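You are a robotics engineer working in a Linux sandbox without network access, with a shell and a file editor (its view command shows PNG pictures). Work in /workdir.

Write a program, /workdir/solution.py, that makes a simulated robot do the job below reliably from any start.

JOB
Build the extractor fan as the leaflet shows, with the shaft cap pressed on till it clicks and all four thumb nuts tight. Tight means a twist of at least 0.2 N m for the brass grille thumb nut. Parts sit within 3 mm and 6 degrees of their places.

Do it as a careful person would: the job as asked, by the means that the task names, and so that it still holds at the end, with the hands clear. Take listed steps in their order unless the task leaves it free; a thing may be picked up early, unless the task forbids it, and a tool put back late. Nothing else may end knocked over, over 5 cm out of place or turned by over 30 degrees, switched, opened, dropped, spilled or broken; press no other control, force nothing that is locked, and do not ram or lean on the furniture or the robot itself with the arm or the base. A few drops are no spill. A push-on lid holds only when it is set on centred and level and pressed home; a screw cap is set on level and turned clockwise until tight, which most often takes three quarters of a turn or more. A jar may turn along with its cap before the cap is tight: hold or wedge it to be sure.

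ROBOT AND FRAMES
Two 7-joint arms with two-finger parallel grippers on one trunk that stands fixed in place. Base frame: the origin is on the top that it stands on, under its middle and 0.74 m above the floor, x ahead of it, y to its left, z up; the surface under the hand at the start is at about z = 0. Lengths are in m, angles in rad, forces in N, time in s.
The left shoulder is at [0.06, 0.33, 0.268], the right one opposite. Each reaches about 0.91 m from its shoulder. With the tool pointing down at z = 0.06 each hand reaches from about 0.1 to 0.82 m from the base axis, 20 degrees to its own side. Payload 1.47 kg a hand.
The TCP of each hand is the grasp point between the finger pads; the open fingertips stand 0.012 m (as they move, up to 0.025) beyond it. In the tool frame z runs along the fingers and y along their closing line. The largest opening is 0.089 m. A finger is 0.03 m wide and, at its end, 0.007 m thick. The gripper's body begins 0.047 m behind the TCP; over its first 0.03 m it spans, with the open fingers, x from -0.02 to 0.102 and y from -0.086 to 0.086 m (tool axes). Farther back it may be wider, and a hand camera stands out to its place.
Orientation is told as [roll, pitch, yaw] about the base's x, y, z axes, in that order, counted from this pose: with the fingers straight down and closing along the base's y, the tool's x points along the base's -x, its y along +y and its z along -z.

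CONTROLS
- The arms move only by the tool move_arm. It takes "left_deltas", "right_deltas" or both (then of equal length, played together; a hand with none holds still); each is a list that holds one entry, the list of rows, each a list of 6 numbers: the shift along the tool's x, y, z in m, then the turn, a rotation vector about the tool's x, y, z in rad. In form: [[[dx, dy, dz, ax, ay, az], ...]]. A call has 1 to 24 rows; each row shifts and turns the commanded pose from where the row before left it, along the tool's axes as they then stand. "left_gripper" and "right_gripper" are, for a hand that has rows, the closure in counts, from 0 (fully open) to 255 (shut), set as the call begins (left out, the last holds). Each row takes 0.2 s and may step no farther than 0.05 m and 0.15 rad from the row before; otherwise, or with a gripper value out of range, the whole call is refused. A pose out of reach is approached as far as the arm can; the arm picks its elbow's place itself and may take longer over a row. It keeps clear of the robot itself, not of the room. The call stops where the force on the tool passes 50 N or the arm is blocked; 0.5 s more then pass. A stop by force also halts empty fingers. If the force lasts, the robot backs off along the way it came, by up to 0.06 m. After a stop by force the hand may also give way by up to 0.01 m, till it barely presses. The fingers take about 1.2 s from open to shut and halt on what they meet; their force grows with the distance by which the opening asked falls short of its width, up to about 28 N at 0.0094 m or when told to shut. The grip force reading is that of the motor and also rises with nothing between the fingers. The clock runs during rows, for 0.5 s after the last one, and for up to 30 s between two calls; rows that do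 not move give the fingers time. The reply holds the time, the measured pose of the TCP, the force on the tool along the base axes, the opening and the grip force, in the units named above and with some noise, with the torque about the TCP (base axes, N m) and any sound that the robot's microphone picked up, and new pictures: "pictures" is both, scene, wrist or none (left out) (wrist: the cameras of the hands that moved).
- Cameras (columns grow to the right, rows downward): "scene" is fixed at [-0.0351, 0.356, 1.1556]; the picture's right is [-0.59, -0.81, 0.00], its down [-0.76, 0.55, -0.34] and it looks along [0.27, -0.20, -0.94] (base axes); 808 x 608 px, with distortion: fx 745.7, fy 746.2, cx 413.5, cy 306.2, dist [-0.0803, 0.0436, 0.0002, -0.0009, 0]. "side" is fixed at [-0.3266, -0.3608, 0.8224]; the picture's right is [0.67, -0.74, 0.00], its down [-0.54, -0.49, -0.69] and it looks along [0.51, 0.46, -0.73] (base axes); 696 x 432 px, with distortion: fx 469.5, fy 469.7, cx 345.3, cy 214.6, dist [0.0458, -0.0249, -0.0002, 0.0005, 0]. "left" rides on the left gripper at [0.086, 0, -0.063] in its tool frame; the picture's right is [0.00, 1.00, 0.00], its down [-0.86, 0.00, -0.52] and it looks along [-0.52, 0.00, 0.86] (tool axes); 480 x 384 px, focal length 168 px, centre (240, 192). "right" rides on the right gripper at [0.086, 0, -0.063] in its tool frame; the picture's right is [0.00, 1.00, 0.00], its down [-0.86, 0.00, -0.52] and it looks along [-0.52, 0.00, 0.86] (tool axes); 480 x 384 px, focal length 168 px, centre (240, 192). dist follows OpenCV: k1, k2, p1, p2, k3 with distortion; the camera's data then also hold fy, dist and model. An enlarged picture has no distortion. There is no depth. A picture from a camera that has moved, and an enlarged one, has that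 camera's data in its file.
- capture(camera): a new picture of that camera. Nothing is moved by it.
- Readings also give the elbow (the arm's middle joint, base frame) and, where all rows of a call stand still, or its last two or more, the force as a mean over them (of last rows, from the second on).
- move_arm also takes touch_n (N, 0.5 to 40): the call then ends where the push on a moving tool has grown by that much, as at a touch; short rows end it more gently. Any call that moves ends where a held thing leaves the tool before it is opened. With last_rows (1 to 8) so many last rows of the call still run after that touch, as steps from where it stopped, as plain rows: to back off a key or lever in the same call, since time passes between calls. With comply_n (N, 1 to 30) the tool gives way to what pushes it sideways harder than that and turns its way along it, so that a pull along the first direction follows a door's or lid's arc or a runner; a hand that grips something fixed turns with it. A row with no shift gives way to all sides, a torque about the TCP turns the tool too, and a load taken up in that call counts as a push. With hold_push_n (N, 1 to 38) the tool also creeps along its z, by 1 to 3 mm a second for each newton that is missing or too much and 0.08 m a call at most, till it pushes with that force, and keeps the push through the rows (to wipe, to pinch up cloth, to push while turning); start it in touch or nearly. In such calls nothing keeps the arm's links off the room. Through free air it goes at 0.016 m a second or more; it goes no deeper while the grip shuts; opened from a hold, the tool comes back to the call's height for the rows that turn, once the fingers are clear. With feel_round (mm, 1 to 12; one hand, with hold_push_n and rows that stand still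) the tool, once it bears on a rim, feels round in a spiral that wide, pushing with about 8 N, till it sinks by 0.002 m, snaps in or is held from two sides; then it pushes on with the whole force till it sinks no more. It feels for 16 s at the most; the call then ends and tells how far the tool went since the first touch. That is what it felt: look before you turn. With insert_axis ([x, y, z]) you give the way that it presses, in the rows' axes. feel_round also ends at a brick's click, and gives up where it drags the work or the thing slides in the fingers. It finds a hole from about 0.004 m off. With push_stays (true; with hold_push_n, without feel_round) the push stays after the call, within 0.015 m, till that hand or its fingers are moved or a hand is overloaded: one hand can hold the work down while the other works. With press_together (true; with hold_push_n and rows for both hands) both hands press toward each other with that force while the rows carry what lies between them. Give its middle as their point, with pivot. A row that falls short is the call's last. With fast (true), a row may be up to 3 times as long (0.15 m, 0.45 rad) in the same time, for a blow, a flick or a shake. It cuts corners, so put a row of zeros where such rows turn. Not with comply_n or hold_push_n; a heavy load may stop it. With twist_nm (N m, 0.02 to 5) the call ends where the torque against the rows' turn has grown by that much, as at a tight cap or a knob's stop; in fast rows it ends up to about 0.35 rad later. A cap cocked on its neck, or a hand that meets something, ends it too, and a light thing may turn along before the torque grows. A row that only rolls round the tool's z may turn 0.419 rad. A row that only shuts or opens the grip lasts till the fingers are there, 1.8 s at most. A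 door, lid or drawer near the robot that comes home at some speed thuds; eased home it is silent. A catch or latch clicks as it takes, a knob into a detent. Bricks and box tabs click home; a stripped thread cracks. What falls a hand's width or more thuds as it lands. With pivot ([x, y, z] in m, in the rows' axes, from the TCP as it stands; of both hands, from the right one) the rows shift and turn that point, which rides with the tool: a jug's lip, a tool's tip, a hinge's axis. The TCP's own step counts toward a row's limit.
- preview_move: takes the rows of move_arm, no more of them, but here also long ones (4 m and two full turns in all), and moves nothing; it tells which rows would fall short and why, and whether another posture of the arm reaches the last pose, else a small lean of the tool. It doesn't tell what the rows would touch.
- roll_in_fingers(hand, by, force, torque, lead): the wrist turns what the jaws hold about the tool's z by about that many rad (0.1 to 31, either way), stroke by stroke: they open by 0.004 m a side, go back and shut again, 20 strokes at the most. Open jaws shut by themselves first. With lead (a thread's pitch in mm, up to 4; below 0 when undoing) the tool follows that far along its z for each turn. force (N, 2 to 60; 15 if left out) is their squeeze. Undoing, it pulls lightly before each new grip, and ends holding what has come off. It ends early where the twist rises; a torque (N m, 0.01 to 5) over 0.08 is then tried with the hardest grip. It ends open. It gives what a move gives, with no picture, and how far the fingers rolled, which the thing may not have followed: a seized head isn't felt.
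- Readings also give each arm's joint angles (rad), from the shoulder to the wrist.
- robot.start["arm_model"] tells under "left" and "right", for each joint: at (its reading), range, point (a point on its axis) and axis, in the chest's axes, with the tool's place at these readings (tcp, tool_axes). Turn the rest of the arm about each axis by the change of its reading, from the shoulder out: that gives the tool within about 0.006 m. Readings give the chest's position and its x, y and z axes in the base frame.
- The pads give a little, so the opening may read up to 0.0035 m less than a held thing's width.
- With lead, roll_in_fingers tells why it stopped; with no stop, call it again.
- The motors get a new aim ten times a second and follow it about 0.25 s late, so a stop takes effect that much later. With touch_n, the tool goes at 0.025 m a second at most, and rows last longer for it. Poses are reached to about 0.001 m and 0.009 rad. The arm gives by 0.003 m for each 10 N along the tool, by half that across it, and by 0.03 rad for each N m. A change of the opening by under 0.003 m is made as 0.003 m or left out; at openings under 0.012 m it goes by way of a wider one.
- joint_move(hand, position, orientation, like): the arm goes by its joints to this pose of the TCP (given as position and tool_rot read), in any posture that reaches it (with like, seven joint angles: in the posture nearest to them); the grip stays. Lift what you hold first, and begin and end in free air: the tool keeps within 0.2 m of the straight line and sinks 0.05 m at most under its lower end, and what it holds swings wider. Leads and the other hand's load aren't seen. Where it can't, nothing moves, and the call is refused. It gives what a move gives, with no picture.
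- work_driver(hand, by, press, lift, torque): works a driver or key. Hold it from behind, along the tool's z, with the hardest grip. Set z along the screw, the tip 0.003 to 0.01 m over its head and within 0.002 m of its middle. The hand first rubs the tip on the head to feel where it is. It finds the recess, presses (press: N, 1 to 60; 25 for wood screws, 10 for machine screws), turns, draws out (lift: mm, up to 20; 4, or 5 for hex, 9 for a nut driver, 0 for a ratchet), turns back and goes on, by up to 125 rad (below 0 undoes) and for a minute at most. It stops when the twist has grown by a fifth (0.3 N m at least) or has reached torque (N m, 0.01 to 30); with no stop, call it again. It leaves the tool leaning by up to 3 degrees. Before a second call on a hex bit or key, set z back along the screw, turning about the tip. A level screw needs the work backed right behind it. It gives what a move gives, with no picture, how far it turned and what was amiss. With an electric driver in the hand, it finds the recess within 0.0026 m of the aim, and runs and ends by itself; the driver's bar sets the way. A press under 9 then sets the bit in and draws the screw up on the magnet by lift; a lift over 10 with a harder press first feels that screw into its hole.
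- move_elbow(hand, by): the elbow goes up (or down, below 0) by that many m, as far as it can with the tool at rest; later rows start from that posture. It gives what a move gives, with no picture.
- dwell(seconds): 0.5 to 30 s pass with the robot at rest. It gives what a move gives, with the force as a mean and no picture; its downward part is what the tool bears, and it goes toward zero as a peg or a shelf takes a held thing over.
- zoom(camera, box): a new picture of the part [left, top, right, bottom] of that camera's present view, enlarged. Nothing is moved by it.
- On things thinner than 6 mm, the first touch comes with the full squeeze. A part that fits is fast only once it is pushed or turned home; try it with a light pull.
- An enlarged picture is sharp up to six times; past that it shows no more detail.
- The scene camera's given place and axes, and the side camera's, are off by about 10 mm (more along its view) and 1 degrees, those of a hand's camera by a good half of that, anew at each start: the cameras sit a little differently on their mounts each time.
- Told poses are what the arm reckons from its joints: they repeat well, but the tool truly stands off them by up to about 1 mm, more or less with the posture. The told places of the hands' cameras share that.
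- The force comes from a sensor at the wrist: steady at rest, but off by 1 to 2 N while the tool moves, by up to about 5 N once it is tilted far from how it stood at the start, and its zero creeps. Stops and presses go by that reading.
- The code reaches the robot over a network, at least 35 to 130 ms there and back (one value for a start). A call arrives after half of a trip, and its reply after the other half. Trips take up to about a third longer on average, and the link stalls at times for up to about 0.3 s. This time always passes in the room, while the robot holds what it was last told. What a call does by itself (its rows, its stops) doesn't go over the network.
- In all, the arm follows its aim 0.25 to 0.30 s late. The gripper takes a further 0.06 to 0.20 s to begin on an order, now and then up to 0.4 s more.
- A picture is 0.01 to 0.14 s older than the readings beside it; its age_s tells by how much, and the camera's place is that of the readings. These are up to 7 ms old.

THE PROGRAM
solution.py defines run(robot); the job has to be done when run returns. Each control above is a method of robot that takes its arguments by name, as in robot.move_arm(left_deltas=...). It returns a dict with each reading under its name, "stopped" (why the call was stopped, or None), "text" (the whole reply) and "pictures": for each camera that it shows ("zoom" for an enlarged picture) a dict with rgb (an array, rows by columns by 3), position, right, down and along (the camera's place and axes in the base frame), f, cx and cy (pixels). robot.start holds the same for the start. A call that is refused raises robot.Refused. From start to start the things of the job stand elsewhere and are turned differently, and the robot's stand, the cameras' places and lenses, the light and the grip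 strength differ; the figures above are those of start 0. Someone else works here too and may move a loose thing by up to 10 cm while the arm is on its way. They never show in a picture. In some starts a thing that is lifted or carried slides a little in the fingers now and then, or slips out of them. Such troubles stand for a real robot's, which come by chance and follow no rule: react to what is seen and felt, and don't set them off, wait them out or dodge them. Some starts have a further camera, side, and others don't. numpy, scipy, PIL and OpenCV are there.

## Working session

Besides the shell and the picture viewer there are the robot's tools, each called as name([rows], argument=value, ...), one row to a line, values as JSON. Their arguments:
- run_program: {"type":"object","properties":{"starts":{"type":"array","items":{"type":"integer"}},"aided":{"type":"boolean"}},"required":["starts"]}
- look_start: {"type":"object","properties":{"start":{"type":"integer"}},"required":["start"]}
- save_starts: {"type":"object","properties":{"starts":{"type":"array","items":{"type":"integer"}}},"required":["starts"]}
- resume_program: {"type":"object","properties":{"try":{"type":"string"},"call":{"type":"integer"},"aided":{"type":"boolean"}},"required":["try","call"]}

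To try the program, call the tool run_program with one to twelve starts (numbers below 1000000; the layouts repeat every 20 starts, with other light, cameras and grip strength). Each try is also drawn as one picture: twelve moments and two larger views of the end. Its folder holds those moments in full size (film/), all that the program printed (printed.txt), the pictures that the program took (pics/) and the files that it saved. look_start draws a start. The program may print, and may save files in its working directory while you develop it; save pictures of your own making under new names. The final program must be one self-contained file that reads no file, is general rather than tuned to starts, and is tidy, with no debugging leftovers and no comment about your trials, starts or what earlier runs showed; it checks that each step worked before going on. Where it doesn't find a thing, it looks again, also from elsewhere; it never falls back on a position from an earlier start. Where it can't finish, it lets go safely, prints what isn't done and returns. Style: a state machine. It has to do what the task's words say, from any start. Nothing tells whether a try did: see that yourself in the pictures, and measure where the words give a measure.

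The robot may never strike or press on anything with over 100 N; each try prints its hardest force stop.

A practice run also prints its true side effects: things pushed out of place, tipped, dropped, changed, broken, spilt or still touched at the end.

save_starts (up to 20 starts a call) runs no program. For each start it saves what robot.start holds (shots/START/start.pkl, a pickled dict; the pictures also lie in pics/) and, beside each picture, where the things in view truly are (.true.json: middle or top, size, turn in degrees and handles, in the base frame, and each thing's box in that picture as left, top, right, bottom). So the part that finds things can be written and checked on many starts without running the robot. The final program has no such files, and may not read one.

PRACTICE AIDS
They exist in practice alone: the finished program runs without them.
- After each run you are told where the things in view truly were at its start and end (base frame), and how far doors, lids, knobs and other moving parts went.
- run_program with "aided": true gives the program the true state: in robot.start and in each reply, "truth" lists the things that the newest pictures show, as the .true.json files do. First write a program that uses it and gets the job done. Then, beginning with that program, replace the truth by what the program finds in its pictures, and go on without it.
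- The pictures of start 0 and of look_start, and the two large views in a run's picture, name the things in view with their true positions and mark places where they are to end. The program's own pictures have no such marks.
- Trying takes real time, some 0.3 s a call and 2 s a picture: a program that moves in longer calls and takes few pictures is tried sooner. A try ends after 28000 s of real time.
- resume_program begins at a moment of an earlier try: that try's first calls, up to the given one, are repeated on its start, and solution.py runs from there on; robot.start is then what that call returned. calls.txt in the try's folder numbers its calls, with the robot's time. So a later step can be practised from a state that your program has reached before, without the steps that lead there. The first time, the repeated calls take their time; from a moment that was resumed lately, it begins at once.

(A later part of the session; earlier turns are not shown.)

```bash
cd /workdir && cat src/35_find.py && cat src/50_job.py
```

```text
# ---------------------------------------------------------------- finding parts in pictures

COLOUR_SHARE = 0.45


class Patch:
    """A square of a picture, redrawn to scale on the level of its centre."""

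    def __init__(self, view, centre, cell, half_width):
        self.eye, self.centre, self.cell = view.camera.p, centre, cell
        self.half = int(half_width / cell)
        steps = np.arange(-self.half, self.half + 1) * cell
        self.points = centre + np.stack(np.meshgrid(steps, steps, [0], indexing="ij"), -1)[:, :, 0]
        self.seen = view.shows(self.points.reshape(-1, 3)).reshape(self.points.shape[:2])
        blur, uv = 0.4 * cell / view.pixel(centre), view.project(self.points)
        self.log = np.log(sample(cv2.GaussianBlur(view.tone, (0, 0), blur), uv) + 4)
        self.glare = sample(view.rgb, uv)[..., :2].min(2) > 235

    @classmethod
    def of_part(cls, view, middle, kind):
        radius = kind.shape.radius
        return cls(view, middle, min(radius / 16, 0.004), radius + min(2 * radius, 0.08))

    def cells(self, points):
        rays = points - self.eye
        on_level = self.eye + rays * (self.centre[2] - self.eye[2]) / np.minimum(rays[:, 2:], -1e-3)
        return np.clip((on_level - self.centre)[:, :2] / self.cell + self.half, 0, 2 * self.half)

    def behind(self, thing, grow=0.0):
        """The cells that lie within a thing's silhouette."""
        far = 3 * self.points.reshape(-1, 3) - 2 * self.eye
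        return thing.hides(self.eye, far, grow).reshape(self.seen.shape)

    def ridges(self, image, width):
        """By how much the spots and streaks narrower than width stand out of an image."""
        disc = cv2.getStructuringElement(cv2.MORPH_ELLIPSE, (int(width / self.cell) | 1,) * 2)
        return cv2.morphologyEx(image, cv2.MORPH_TOPHAT, disc)

    def colour(self, name):
        """The cells that have a part's colour; the mat counts as grey."""
        red, blue = self.log[..., 0] - self.log[..., 1], self.log[..., 2] - self.log[..., 1]
        light, warm = self.log.mean(2), red - blue
        if name == "red":
            found = red + 0.6 * blue > 0.25
        elif name == "yellow":
            found = (blue < -0.3) & (red > -0.1) & (red + 0.6 * blue < 0.25) | self.glare
        elif name == "green":
            found = (red < -0.25) & (blue < -0.15)
        elif name == "black":
            dim = np.minimum(light, np.percentile(light[self.seen], 35) if self.seen.any() else 0)
            found = (self.ridges(-dim, 0.028) > 0.22) & (np.abs(red) < 0.2) & (blue > -0.1)
        elif name == "blue":
            found = blue + 0.1 * np.minimum(self.ridges(-light, 0.075), 0.8) > 0.12
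        elif name == "cream":
            found = ((self.ridges(warm, 0.024) + 0.5 * self.ridges(light, 0.024) > 0.15)
                     & (warm > 0.08) & (blue > -0.3) & (red < 0.3))
        else:
            found = (self.ridges(light, 0.05) > 0.15) & (np.abs(warm) < 0.17)
        return found & self.seen

    def grain(self):
        """The edges as complex numbers: twice the direction across them, and their clearness."""
        dx, dy = np.gradient(cv2.GaussianBlur(self.log, (0, 0), 0.9), axis=(0, 1))
        return ((dx + 1j * dy) ** 2).sum(2) / ((dx ** 2 + dy ** 2).sum(2) + 0.003) * self.seen

    def colour_share(self, thing):
        """How much more of a part's colour lies on its main body than round it."""
        def share(cells):
            return (colour & cells).sum() / max((self.seen & cells).sum(), 1)

        colour, blot, pose = self.colour(thing.kind.colour), thing.kind.blot, thing.pose
        outside = [self.behind(thing, 0.5 * blot)]
        if thing.kind is SLEEVE and pose.tilt > 0.8:
            outside += [self.behind(thing.at(pose.shifted(d * pose.axis))) for d in (-0.02, 0.02)]
        body = self.behind(Thing(Shape(thing.shape.solids[0]), pose), -0.001)
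        return share(body) - max(map(share, outside & ~self.behind(thing, 0.15 * blot)))

    def seeds(self, kind, free):
        """The points among the free cells where a part's colour gathers, the likeliest first."""
        colour = (self.colour(kind.colour) & free).astype(np.float32)
        share = cv2.GaussianBlur(colour, (0, 0), 0.7 * kind.blot / self.cell)
        around_it = cv2.dilate(share, np.ones((int(3 * kind.blot / self.cell) | 1,) * 2))
        peaks = (share >= around_it) & (share > 0.3)
        seeds = []
        for point in self.points[peaks][np.argsort(-share[peaks])]:
            if all(norm(point - seed) > 2 * kind.blot for seed in seeds):
                seeds.append(point)
        return seeds


def likely_poses(view, kind, seed):
    """Slides a part's outline about a seed, in every attitude; gives the best matches first.

    The seed's height is that of the surface on which the part is taken to lie.
    """
    uv = view.project(seed)
    patch = Patch.of_part(view, view.on_level(uv, seed[2] + kind.shape.centre[2]), kind)
    slide = 18
    grain, colour = (sliding_window_view(np.pad(image, slide), (2 * slide + 1,) * 2)
                     for image in (patch.grain(), patch.colour(kind.colour)))
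    body = kind.shape.solids[0].points
    body = 0.7 * body + 0.3 * body.mean(0)
    spacing = 2 * patch.cell / view.pixel(patch.centre)
    matches = []
    for attitude in kind.attitudes:
        thing = kind.at(Pose(R=attitude))
        middle = view.on_level(uv, seed[2] + thing.middle[2] - thing.foot)
        thing = kind.at(Pose(middle - thing.middle, attitude))
        points, tangents = view.outline(thing, spacing, whole=True)
        at, inside = patch.cells(points), patch.cells(thing.pose.out(body))
        along = unit(patch.cells(points + 1e-4 * tangents) - at) @ (1, -1j)
        match = (np.tensordot(-along ** 2, grain[tuple(at.round().astype(int).T)], 1).real / len(at)
                 + 0.5 * colour[tuple(inside.round().astype(int).T)].mean(0))
        shift = np.array(np.unravel_index(match.argmax(), match.shape)) - slide
        matches.append((match.max(), thing.at(thing.pose.shifted(np.r_[shift * patch.cell, 0]))))
    return [thing for _, thing in sorted(matches, key=lambda match: -match[0])]


def fit_part(view, guess, off):
    """Fits a part that may be off by about so much across the line of sight."""
    sight = turn(tipping(Z, view.camera.p - guess.middle))
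    swing = min(2 * off / guess.shape.radius, 0.2)
    return fit_edges([view], guess, leeway((off, off, 0.008), swing, sight), off)


def is_there(view, fit):
    thing = fit.thing
    return (fit.score > thing.kind.score and view.share_shown(thing) > 0.6 and
            Patch.of_part(view, thing.middle, thing.kind).colour_share(thing) > COLOUR_SHARE)


def recognise(view, kind, seed):
    """The fit of the part of that kind which lies at a seed, or None."""
    seed = view.on_level(view.project(likely_poses(view, kind, seed)[0].middle), seed[2])
    guesses = likely_poses(view, kind, seed)
    standing = [guess for guess in guesses[4:] if guess.pose.tilt < 0.01][:1]
    fits = []
    for batch in (guesses[:4] + standing, guesses[4:28 if kind.shape.radius < 0.02 else 8]):
        fits += [fit_part(view, guess, min(kind.shape.radius / 7, 0.008)) for guess in batch]
        best = max(fits, key=lambda fit: (edge_marks([view], fit.thing) - 0.55).sum())
        if best.score < 0.5 or best.score > 0.88 and best.thing.pose.tilt < 0.1:
            break
    return best if is_there(view, best) else None


def right_way_round(view, fit):
    """Turns a cap over if need be: only its dark hole tells the one end from the other."""
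    thing = fit.thing
    facing = thing.pose.axis @ unit(view.camera.p - thing.middle)
    if thing.kind is not CAP or abs(facing) < 0.4:
        return fit
    rings = np.multiply.outer((0.002, 0.0065), [heading(a) for a in around(12)])
    tone = sample(view.tone, view.project(thing.pose.out(rings + Z * 0.012 * (facing > 0))))
    inner, outer = np.median(tone.sum(2), axis=1)
    if (inner < 0.62 * outer) == (facing < 0):
        return fit
    over = thing.pose.turned(np.pi * thing.pose.R[:, 0], thing.pose.out(Z * 0.006))
    return fit_part(view, thing.at(over), 0.002)


def set_straight(view, fit, floor, fan, levels):
    """A part stood upright on one of the levels if the view allows, and not sunk in the floor."""
    thing = fit.thing
    if thing.kind.either_end and thing.pose.tilt > np.pi / 2:
        thing = thing.at(thing.pose.turned(np.pi * thing.pose.R[:, 0], thing.middle))
    for level in sorted(levels, key=lambda z: abs(z - thing.foot)):
        if thing.pose.tilt > 0.35 or abs(level - thing.foot) > 0.012:
            break
        middle = view.on_level(view.project(thing.middle), level + thing.shape.centre[2])
        stood = thing.at(upright(middle - thing.shape.centre, thing.pose.yaw))
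        stood, score, _ = fit_edges([view], stood, leeway((0.002, 0.002, 0), (0, 0, 0.05)), 0.002)
        if score > fit.score - 0.08 and abs(least_gap([stood], floor + fan)) < 0.0015:
            return stood
    sight = view.camera.p - thing.middle
    sunk = -0.0007 - least_gap([thing], floor)
    return thing.at(thing.pose.shifted(sight / sight[2] * max(sunk, 0)))


def squashed(held, tool, opening):
    """A soft part as it looks between the fingers."""
    body, *rest = held.shape.solids
    shape = Shape(Squashed(body, min(1, (opening + 0.0014) / held.kind.width)), *rest)
    x, y, _ = tool.R[:, 1] @ held.pose.R
    return Thing(shape, held.pose @ upright((0, 0, 0), np.arctan2(-x, y)), held.kind)


def fit_held(view, held, tool, opening):
    """A part between the fingers, where it may have slid, as the view shows it; or None."""
    def merit(fit):
        return fit.score - 8 * norm(fit.thing.pose.out(Z * kind.pinch) - pinch)

    kind = held.kind
    pinch = held.pose.out(Z * kind.pinch)
    if kind.gives:
        held = squashed(held, tool, opening)
    free = leeway((0.0008, 0.0003, 0.0001 if kind.gives else 0.0008), (0.01, 0.03, 0.04), tool.R)
    best = fit_edges([view], held, free, 0.002)
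    if best.score < kind.score - (0.1 if kind.gives else 0):
        free = leeway((0.003, 0.0005, 0.003), (0.02, 0.15, 0.1), tool.R)
        poses = (held.pose.turned(0.3 * swing * tool.R[:, 1], pinch)
                 .shifted(0.005 * tool.R @ (x, 0, z))
                 for x, z, swing in itertools.product((-1, 0, 1), repeat=3))
        slid = max((fit_edges([view], held.at(pose), free, 0.003) for pose in poses), key=merit)
        if merit(slid) > best.score + 0.03:
            best = slid
    return kind.at(best.thing.pose) if best.score > kind.score - 0.15 else None
# ---------------------------------------------------------------- the job

State = enum.Enum("State", "SET_UP NEXT_PART FIND DRAG APPROACH GRIP SET_DOWN FIT CHECK PRESS "
                           "SCREW RECOVER WITHDRAW DONE")

PRESS_FORCE = 41
TWIST_STEP = 0.08
STEPS_PER_PART = 90
SETBACKS_PER_PART = 10


def is_tight(torques):
    """Whether a nut has twice borne well over 0.2 N m; less will do if the grip gives no more."""
    enough = np.interp(len(torques), (20, 50), (0.29, 0.24))
    return torques[-1] > enough and sum(torque > enough - 0.02 for torque in torques) > 1


class Job(Planner):
    """The state machine. Each state is a method of that name, which gives the next state."""

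    def __init__(self, robot):
        super().__init__(robot)
        self.kind = None            # the kind of part whose turn it is
        self.arm = self.arms[0]     # the arm that works on it
        self.pick = None            # how it, or a part in its way, is to be taken
        self.placed = None          # the part, once it is on the fan
        self.fastened = False       # whether it is pressed home or tight
        self.to_turn = 0.0          # how far a nut is still expected to run freely
        self.last_seen = None
        self.steps = self.setbacks = 0

    def run(self):
        state = State.SET_UP
        while state is not State.DONE:
            self.steps += 1
            if self.steps > STEPS_PER_PART:
                state = State.WITHDRAW
            try:
                state = getattr(self, state.name.lower())()
            except (Setback, self.robot.Refused) as trouble:
                print(f"{state.name}: {trouble}")
                self.setbacks += 1
                if state is State.WITHDRAW:
                    state = State.DONE
                else:
                    state = State.RECOVER if self.setbacks <= SETBACKS_PER_PART else State.WITHDRAW
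        left = [f"{kind.name} x{self.bench.unfitted(kind)}" for kind in LEAFLET_ORDER
                if self.bench.unfitted(kind)]
        print("Not fitted: " + ", ".join(left) if left else "The fan is built.")

    # ---- states

    def set_up(self):
        bench = self.bench
        self.locate_frame()
        for arm in self.arms:
            self.calibrate(arm)
        self.last_seen = bench.frame.p
        self.search(lambda: all(map(bench.all_found, LEAFLET_ORDER)), self.last_seen)
        bench.fixtures += [Thing(PEG, sleeve.pose) for sleeve in bench.lying(SLEEVE)
                           if sleeve.pose.tilt < 0.1]
        return State.NEXT_PART

    def next_part(self):
        self.kind = next(filter(self.bench.unfitted, LEAFLET_ORDER), None)
        self.placed, self.fastened, self.to_turn, self.failed = None, False, 0.0, []
        for memory in (self.bench.doubted, *(arm.refusals for arm in self.arms)):
            memory.clear()
        self.steps = self.setbacks = 0
        return State.FIND if self.kind else State.WITHDRAW

    def find(self):
        bench, kind = self.bench, self.kind
        astray = kind if self.setbacks or bench.doubted else None
        self.search(lambda: bench.all_found(kind), self.last_seen, astray, 3)
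        if not self.search(lambda: bench.lying(kind), self.last_seen, kind, 30):
            bench.doubted.clear()
            raise Setback(f"no {kind.name} is to be seen")
        parts = bench.lying(kind)
        for part in parts:
            if self.miss(part) is not None:
                return self.judge(part)
        parts = list(filter(bench.is_on_fan, parts)) or parts
        self.arm, self.pick = self.active, None
        for plans in (self.drags(parts if len(self.failed) > 3 else []), self.picks(parts),
                      self.drags(parts), self.picks(bench.neighbours(parts), aside=True)):
            self.pick = self.set_out(plans)
            if self.pick:
                self.arm = self.pick.arm
                self.last_seen = self.last_seen if self.setbacks else self.pick.thing.middle
                return State.APPROACH if self.pick.load else State.DRAG
        print(f"FIND: there is no way to take the {kind.name}")
        for part in parts:
            bench.doubt(part)
        return State.FIND

    def drag(self):
        arm, (_, start, end, _), _, _, thing, _, _ = self.pick
        seen = self.refit(arm, thing)
        self.failed.append(start)
        if seen and norm(seen.middle - thing.middle) < 0.004:
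            tool = start.shifted(seen.middle - thing.middle)
            arm.move(backed(tool, NEAR), touch_n=5)
            if arm.touch(tool.shifted(Z * 0.004)) == 0:
                arm.touch(tool.shifted(-Z * 0.005), 3)
            arm.wipe(end.p - start.p)
            arm.move(backed(arm.tool, HOVER))
            self.failed.clear()
            self.bench.forget(seen)
            self.scan(arm)
        return State.FIND

    def approach(self):
        def there(plan):
            return (plan.arm is arm and norm(plan.tools[0].p - here.p) < 0.025
                    and here.turn_to(plan.tools[0]) < 0.35)

        arm, thing = self.pick.arm, self.pick.thing
        self.arm, here = arm, arm.tool
        self.scan(arm)
        thing, planned = self.refit(arm, thing), self.pick.tools[1]
        self.pick = thing and self.set_out(self.picks([thing], thing.kind is not self.kind), there)
        if self.pick and there(self.pick):
            return State.GRIP
        self.failed.append(planned)
        return State.APPROACH if self.pick and len(self.failed) < 4 else State.FIND

    def grip(self):
        arm, (hover, planned, *way_up), _, _, thing, load, direct = self.pick
        kind = thing.kind
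        self.failed.append(planned)
        arm.move(hover)
        arm.move(backed(planned, NEAR), touch_n=5)
        fit = fit_edges([self.close_up(arm, thing)], thing,
                        leeway((0.0015, 0.0015, 0.0005), (0.015, 0.015, 0.03)), 0.002)
        if fit.score < kind.score - 0.12:
            arm.move(hover)
            return State.APPROACH
        tool = fit.thing.pose @ thing.pose.inv() @ planned
        if arm.touch(tool) > 0.0025:
            raise Setback(f"the fingers met something on their way to the {kind.name}")
        if arm.stopped:
            arm.nudge(Z * 0.001)
        arm.grip(0)
        if not -0.004 - kind.gives < arm.opening - kind.width < 0.004:
            self.bench.doubt(thing)
            raise Setback(f"the fingers did not close on the {kind.name}")
        self.bench.forget(thing)
        arm.load = load.at(load.pose.shifted(arm.tool.into(tool.p) * (1, 0, 1)))
        for pose in way_up[:-1]:
            arm.move(tool.shifted(pose.p - planned.p))
        arm.rise(way_up[-1].p[2])
        self.look_in_hand()
        self.failed.clear()
        return State.FIT if direct else State.SET_DOWN

    def set_down(self):
        arm = self.arm
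        plan = self.set_out(self.set_downs(arm, arm.load))
        if not plan:
            raise Setback(f"there is no way to put the {arm.load.kind.name} down")
        down = plan.tools[1]
        arm.move(down.shifted(Z * 0.03))
        arm.touch(down, 3)
        part = arm.held
        self.let_go(plan.opening)
        self.bench.note(part)
        self.last_seen = part.middle
        return State.FIND

    def fit(self):
        arm, kind = self.arm, self.kind
        plan = self.set_out(self.fittings(arm, arm.load))
        if not plan:
            return State.SET_DOWN
        self.look_in_hand()
        survey = self.survey(arm)
        self.locate_fan([survey])
        snaps = arm.snaps
        for attempt in range(3):
            if not self.well_held():
                raise Setback(f"the {kind.name} has slid in the fingers")
            arm.move(self.aim(CARRY if attempt == 0 else kind.entry + 0.015))
            if attempt == 0 and kind.entry + 0.03 < CARRY:
                arm.move(self.aim(kind.entry + 0.015))
            self.locate_fan([survey, self.look_in_hand()])
            for above in (0.008, 0.004, 0.001):
                arm.touch(self.aim(kind.entry + above))
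            if self.insert(attempt > 0):
                self.placed, self.fastened = arm.held, arm.snaps > snaps
                self.to_turn = 2 * np.pi * NUT.short / LEAD
                self.let_go(plan.opening)
                return State.CHECK
            arm.move(arm.tool.shifted(Z * (kind.entry + 0.015 - self.height())))
        raise Setback(f"the {kind.name} does not go on")

    def check(self):
        bench, kind = self.bench, self.kind
        spin = (bench.frame.inv() @ self.placed.pose).yaw
        highest = 0 if self.fastened or kind is GROMMET else kind.short
        arm, used = self.active, []
        for _ in range(3):
            guesses = [kind.at(bench.frame @ upright(bench.seat(kind) + Z * z, spin))
                       for z in np.arange(0, highest + 0.005, 0.006)]
            guesses += [self.placed] * (kind in PRESS_FITS and not self.fastened)
            point = guesses[-1].middle
            if used or norm(flat(arm.tool.p - point)) > 0.05:
                arm = self.visit(point, 0.13, used)
            if not arm:
                break
            used.append(arm.tool)
            part = self.see_on_fan(arm, guesses)
            if part:
                return self.judge(part)
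        if self.fastened:
            return self.judge(kind.at(bench.frame @ upright(bench.seat(kind), spin)))
        self.placed, self.last_seen = None, bench.frame.p
        raise Setback(f"the {kind.name} is not in its place")

    def press(self):
        part, kind = self.placed, self.kind
        height = part.shape.points[:, 2].max()
        plan = self.come_over(part.pose.p + Z * height, 0.011 if kind is IMPELLER else 0.0)
        arm, top, snaps = self.arm, plan.tools[1], plan.arm.snaps
        home = self.bench.frame.p[2] + kind.seat + height + fingertip(plan.opening)
        arm.move(top.shifted(Z * 0.012))
        arm.touch(Pose(flat(top.p) + Z * (home - 0.002), top.R), 3)
        reached = arm.push(home - 0.004, PRESS_FORCE, home + 0.0015 if kind is IMPELLER else 0)
        self.fastened = arm.snaps > snaps or abs(reached - home) < 0.002
        arm.rise(CLEAR)
        arm.grip(0.04)
        return State.CHECK

    def screw(self):
        nut = self.placed
        spot = flat(self.bench.frame.into(nut.pose.p)) + Z * (NUT.seat + 0.0055)
        plan = self.come_over(self.bench.frame.out(spot), NUT_OPENING)
        arm, place = self.arm, plan.tools[1].p
        if arm.touch(plan.tools[1]) > 0.002:
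            raise Setback("the fingers met something on their way to the nut")
        idle, torques, self.to_turn = [arm.torque[2]], [], max(self.to_turn, 0)
        while not self.fastened and len(idle) < 40 and self.to_turn > -45 and len(torques) < 70:
            back = len(self.sweep(arm, arm.posture, -1, nut)) * ROLL_STEP
            arm.roll(-max(back - 0.2 * (len(idle) % 3), 0), NUT_OPENING, place)
            if arm.stopped and LOST not in arm.stopped:
                raise Setback(f"the {arm.hand} hand was stopped: {arm.stopped}")
            idle.append(arm.torque[2])
            ahead = len(self.sweep(arm, arm.posture, 1, nut)) * ROLL_STEP
            ahead -= self.run_down(ahead, place)
            for _ in range(min(int(ahead / TWIST_STEP), 16) if arm.stopped else 0):
                torques.append(arm.twist(TWIST_STEP) - np.mean(idle[-4:]))
                self.fastened = is_tight(torques)
                if self.fastened or len(torques) > 5 and max(np.abs(torques[-6:])) < 0.07:
                    break
        self.let_go(NUT_OPENING)
        if not self.fastened:
            raise Setback("the nut does not get tight")
        return State.CHECK

    def recover(self):
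        arm = self.arm = self.arm if self.arm.load else self.active
        lost, self.last_seen = LOST in arm.stopped, arm.tool.p
        if arm.load and self.is_caught(arm.held):
            self.placed = arm.held
        elif arm.load:
            seen = self.sees_load(arm)
            if not seen:
                arm.grip(0)
            if arm.opening > 0.005:
                arm.rise(max(CLEAR, arm.tool.p[2] + MAT_TOP + CARRY - arm.held.foot))
                go_on = seen and lost and self.pick and self.pick.direct
                return State.FIT if go_on else State.SET_DOWN
        self.let_go(min(max(arm.opening + 0.008, 0.03), FULL_OPENING))
        if not self.kind:
            return State.SET_UP
        return State.CHECK if self.placed else State.FIND

    def withdraw(self):
        arm = self.arm
        if arm.load:
            try:
                self.set_down()
            except (Setback, self.robot.Refused):
                arm.touch(arm.tool.shifted(-Z * arm.held.foot), 3)
                self.let_go(arm.opening + 0.012)
        for arm in (self.active, self.other(self.active)):
            arm.rise(CLEAR + 0.03)
            if least_gap(arm.bulk(), self.bench.fan(), 0.15) < 0.15:
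                self.park(arm, self.bench.fan())
        return State.DONE

    # ---- steps that the states share

    def come_over(self, point, opening):
        """Brings a hand over the placed part, ready to lower its fingertips to a point."""
        plan = self.set_out(self.descents(self.placed, point, opening))
        if not plan:
            raise Setback(f"there is no way to get at the {self.kind.name}")
        self.arm = plan.arm
        return plan

    def let_go(self, opening):
        self.arm.grip(opening)
        self.arm.load = None
        self.arm.rise(CLEAR)

    def sees_load(self, arm):
        """Updates how a part sits in the fingers; gives the view, or None if it does not show."""
        view = self.close_up(arm, arm.held)
        held = fit_held(view, arm.held, arm.tool, arm.opening)
        if held:
            arm.load = held.at(arm.tool.inv() @ held.pose)
            view.covers.append(held)
        return held and view

    def look_in_hand(self):
        view = self.sees_load(self.arm)
        if not view:
            raise Setback(f"the {self.arm.load.kind.name} does not show between the fingers")
        return view

    def well_held(self):
        """Whether the held part still sits straight and deep enough in the fingers to be fitted."""
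        load, kind = self.arm.load, self.kind
        x, _, z = load.pose.out(Z * kind.pinch)
        return (angle(load.pose.axis, -Z) < STRAIGHT + 0.15 and abs(x) < 0.015
                and -0.003 < fingertip(kind.width) - z < kind.pinch + 0.003)

    def aim(self, height):
        """The tool's pose, near its present one, that holds the part upright over its seat."""
        held, sides = self.bench.frame.inv() @ self.arm.held.pose, self.kind.sides
        spin = held.turned(tipping(held.axis, Z)).yaw
        if sides:
            spin -= wrap(spin, 2 * np.pi / sides)
        return self.over_seat(self.arm.load, spin, height)

    def height(self):
        """The held part's height above the frame."""
        return self.bench.frame.into(self.arm.held.pose.p)[2]

    def insert(self, by_feel):
        """Lowers the held part to where it is let go; tells whether it has gone on."""
        kind = self.kind
        end = kind.seat + kind.short - 0.001
        on = kind.entry - (0.003 if kind in FASTENERS else 0.008)
        self.lower(max(on - 0.005, end))
        if by_feel and self.height() > on:
            self.arm.feel()
        self.look_in_hand()
        if self.height() > on or not self.is_in_line(self.arm.held):
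            return False
        if kind in PRESS_FITS and self.arm.held.pose.tilt > 0.05:
            self.arm.touch(self.aim(self.height()), 15)
        if self.height() > end + 0.004:
            self.lower(end)
        return True

    def lower(self, height):
        """Lowers the held part to a height above the frame, pushing on where it catches."""
        arm, up = self.arm, self.bench.frame.axis
        floor = arm.tool.p[2] + height - self.height()
        for _ in range(4):
            if arm.touch(arm.tool.shifted(up * (floor - arm.tool.p[2]))) < 0.002:
                break
            touched = arm.tool.p[2]
            reached = arm.push(max(floor, touched - 0.008), 17 if self.kind in PRESS_FITS else 10)
            if reached > touched - 0.007:
                break

    def run_down(self, stroke, place):
        """Grips the nut and turns it by a stroke, or till it resists; gives the angle turned."""
        arm, turned = self.arm, 0.0
        arm.stopped = ""
        for step, most in ((0.41, self.to_turn - 4), (0.15, 3.3)):
            by = min(stroke - turned, most)
            if by > 0.1 and not arm.stopped:
                sunk = (turned + by) * LEAD / (2 * np.pi)
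                turned += arm.roll(by, 0.0, place - Z * sunk, step, twist_nm=0.1)
                if abs(arm.opening - NUT.width) > 0.004:
                    raise Setback("the fingers did not close on the nut")
        self.to_turn -= turned
        return turned

    def miss(self, part):
        """How far above its seat a part is, if it is otherwise in place; else None."""
        kind, pose = part.kind, self.bench.frame.inv() @ part.pose
        off = pose.p - self.bench.seat(kind)
        spin = wrap(pose.yaw, 2 * np.pi / kind.sides) if kind.sides else 0
        highest = 0.005 if kind is SLEEVE else 0.003
        if kind in FASTENERS:
            highest = kind.entry - kind.seat
        fits = (norm(off[:2]) < 0.003 and max(pose.tilt, abs(spin)) < 0.1
                and -0.004 < off[2] < highest)
        return off[2] if fits or self.is_caught(part) else None

    def is_in_line(self, part):
        """Whether a part is over its seat, rather than beside it."""
        return norm(flat(self.bench.frame.into(part.pose.p) - self.bench.seat(part.kind))) < 0.005

    def is_caught(self, part):
        """Whether a part has begun to grip the shaft or a stud, so a pull would lift the fan."""
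        kind, pose = part.kind, self.bench.frame.inv() @ part.pose
        return (kind is self.kind and kind in FASTENERS and self.is_in_line(part)
                and pose.tilt < 0.4 and kind.seat - 0.004 < pose.p[2] < kind.entry - 0.002)

    def judge(self, part):
        """Decides what a part on the fan still needs, and books it if it needs nothing."""
        bench, kind, high = self.bench, part.kind, self.miss(part)
        bench.note(part)
        if high is None:
            self.placed, self.fastened = None, False
            print(f"CHECK: the {kind.name} sits askew")
            return State.FIND
        self.placed = part
        if kind in FASTENERS and (not self.fastened or high > 0.003):
            self.fastened = False
            return State.SCREW if kind is NUT else State.PRESS
        bench.book(part)
        return State.NEXT_PART


def run(robot):
    Job(robot).run()
```

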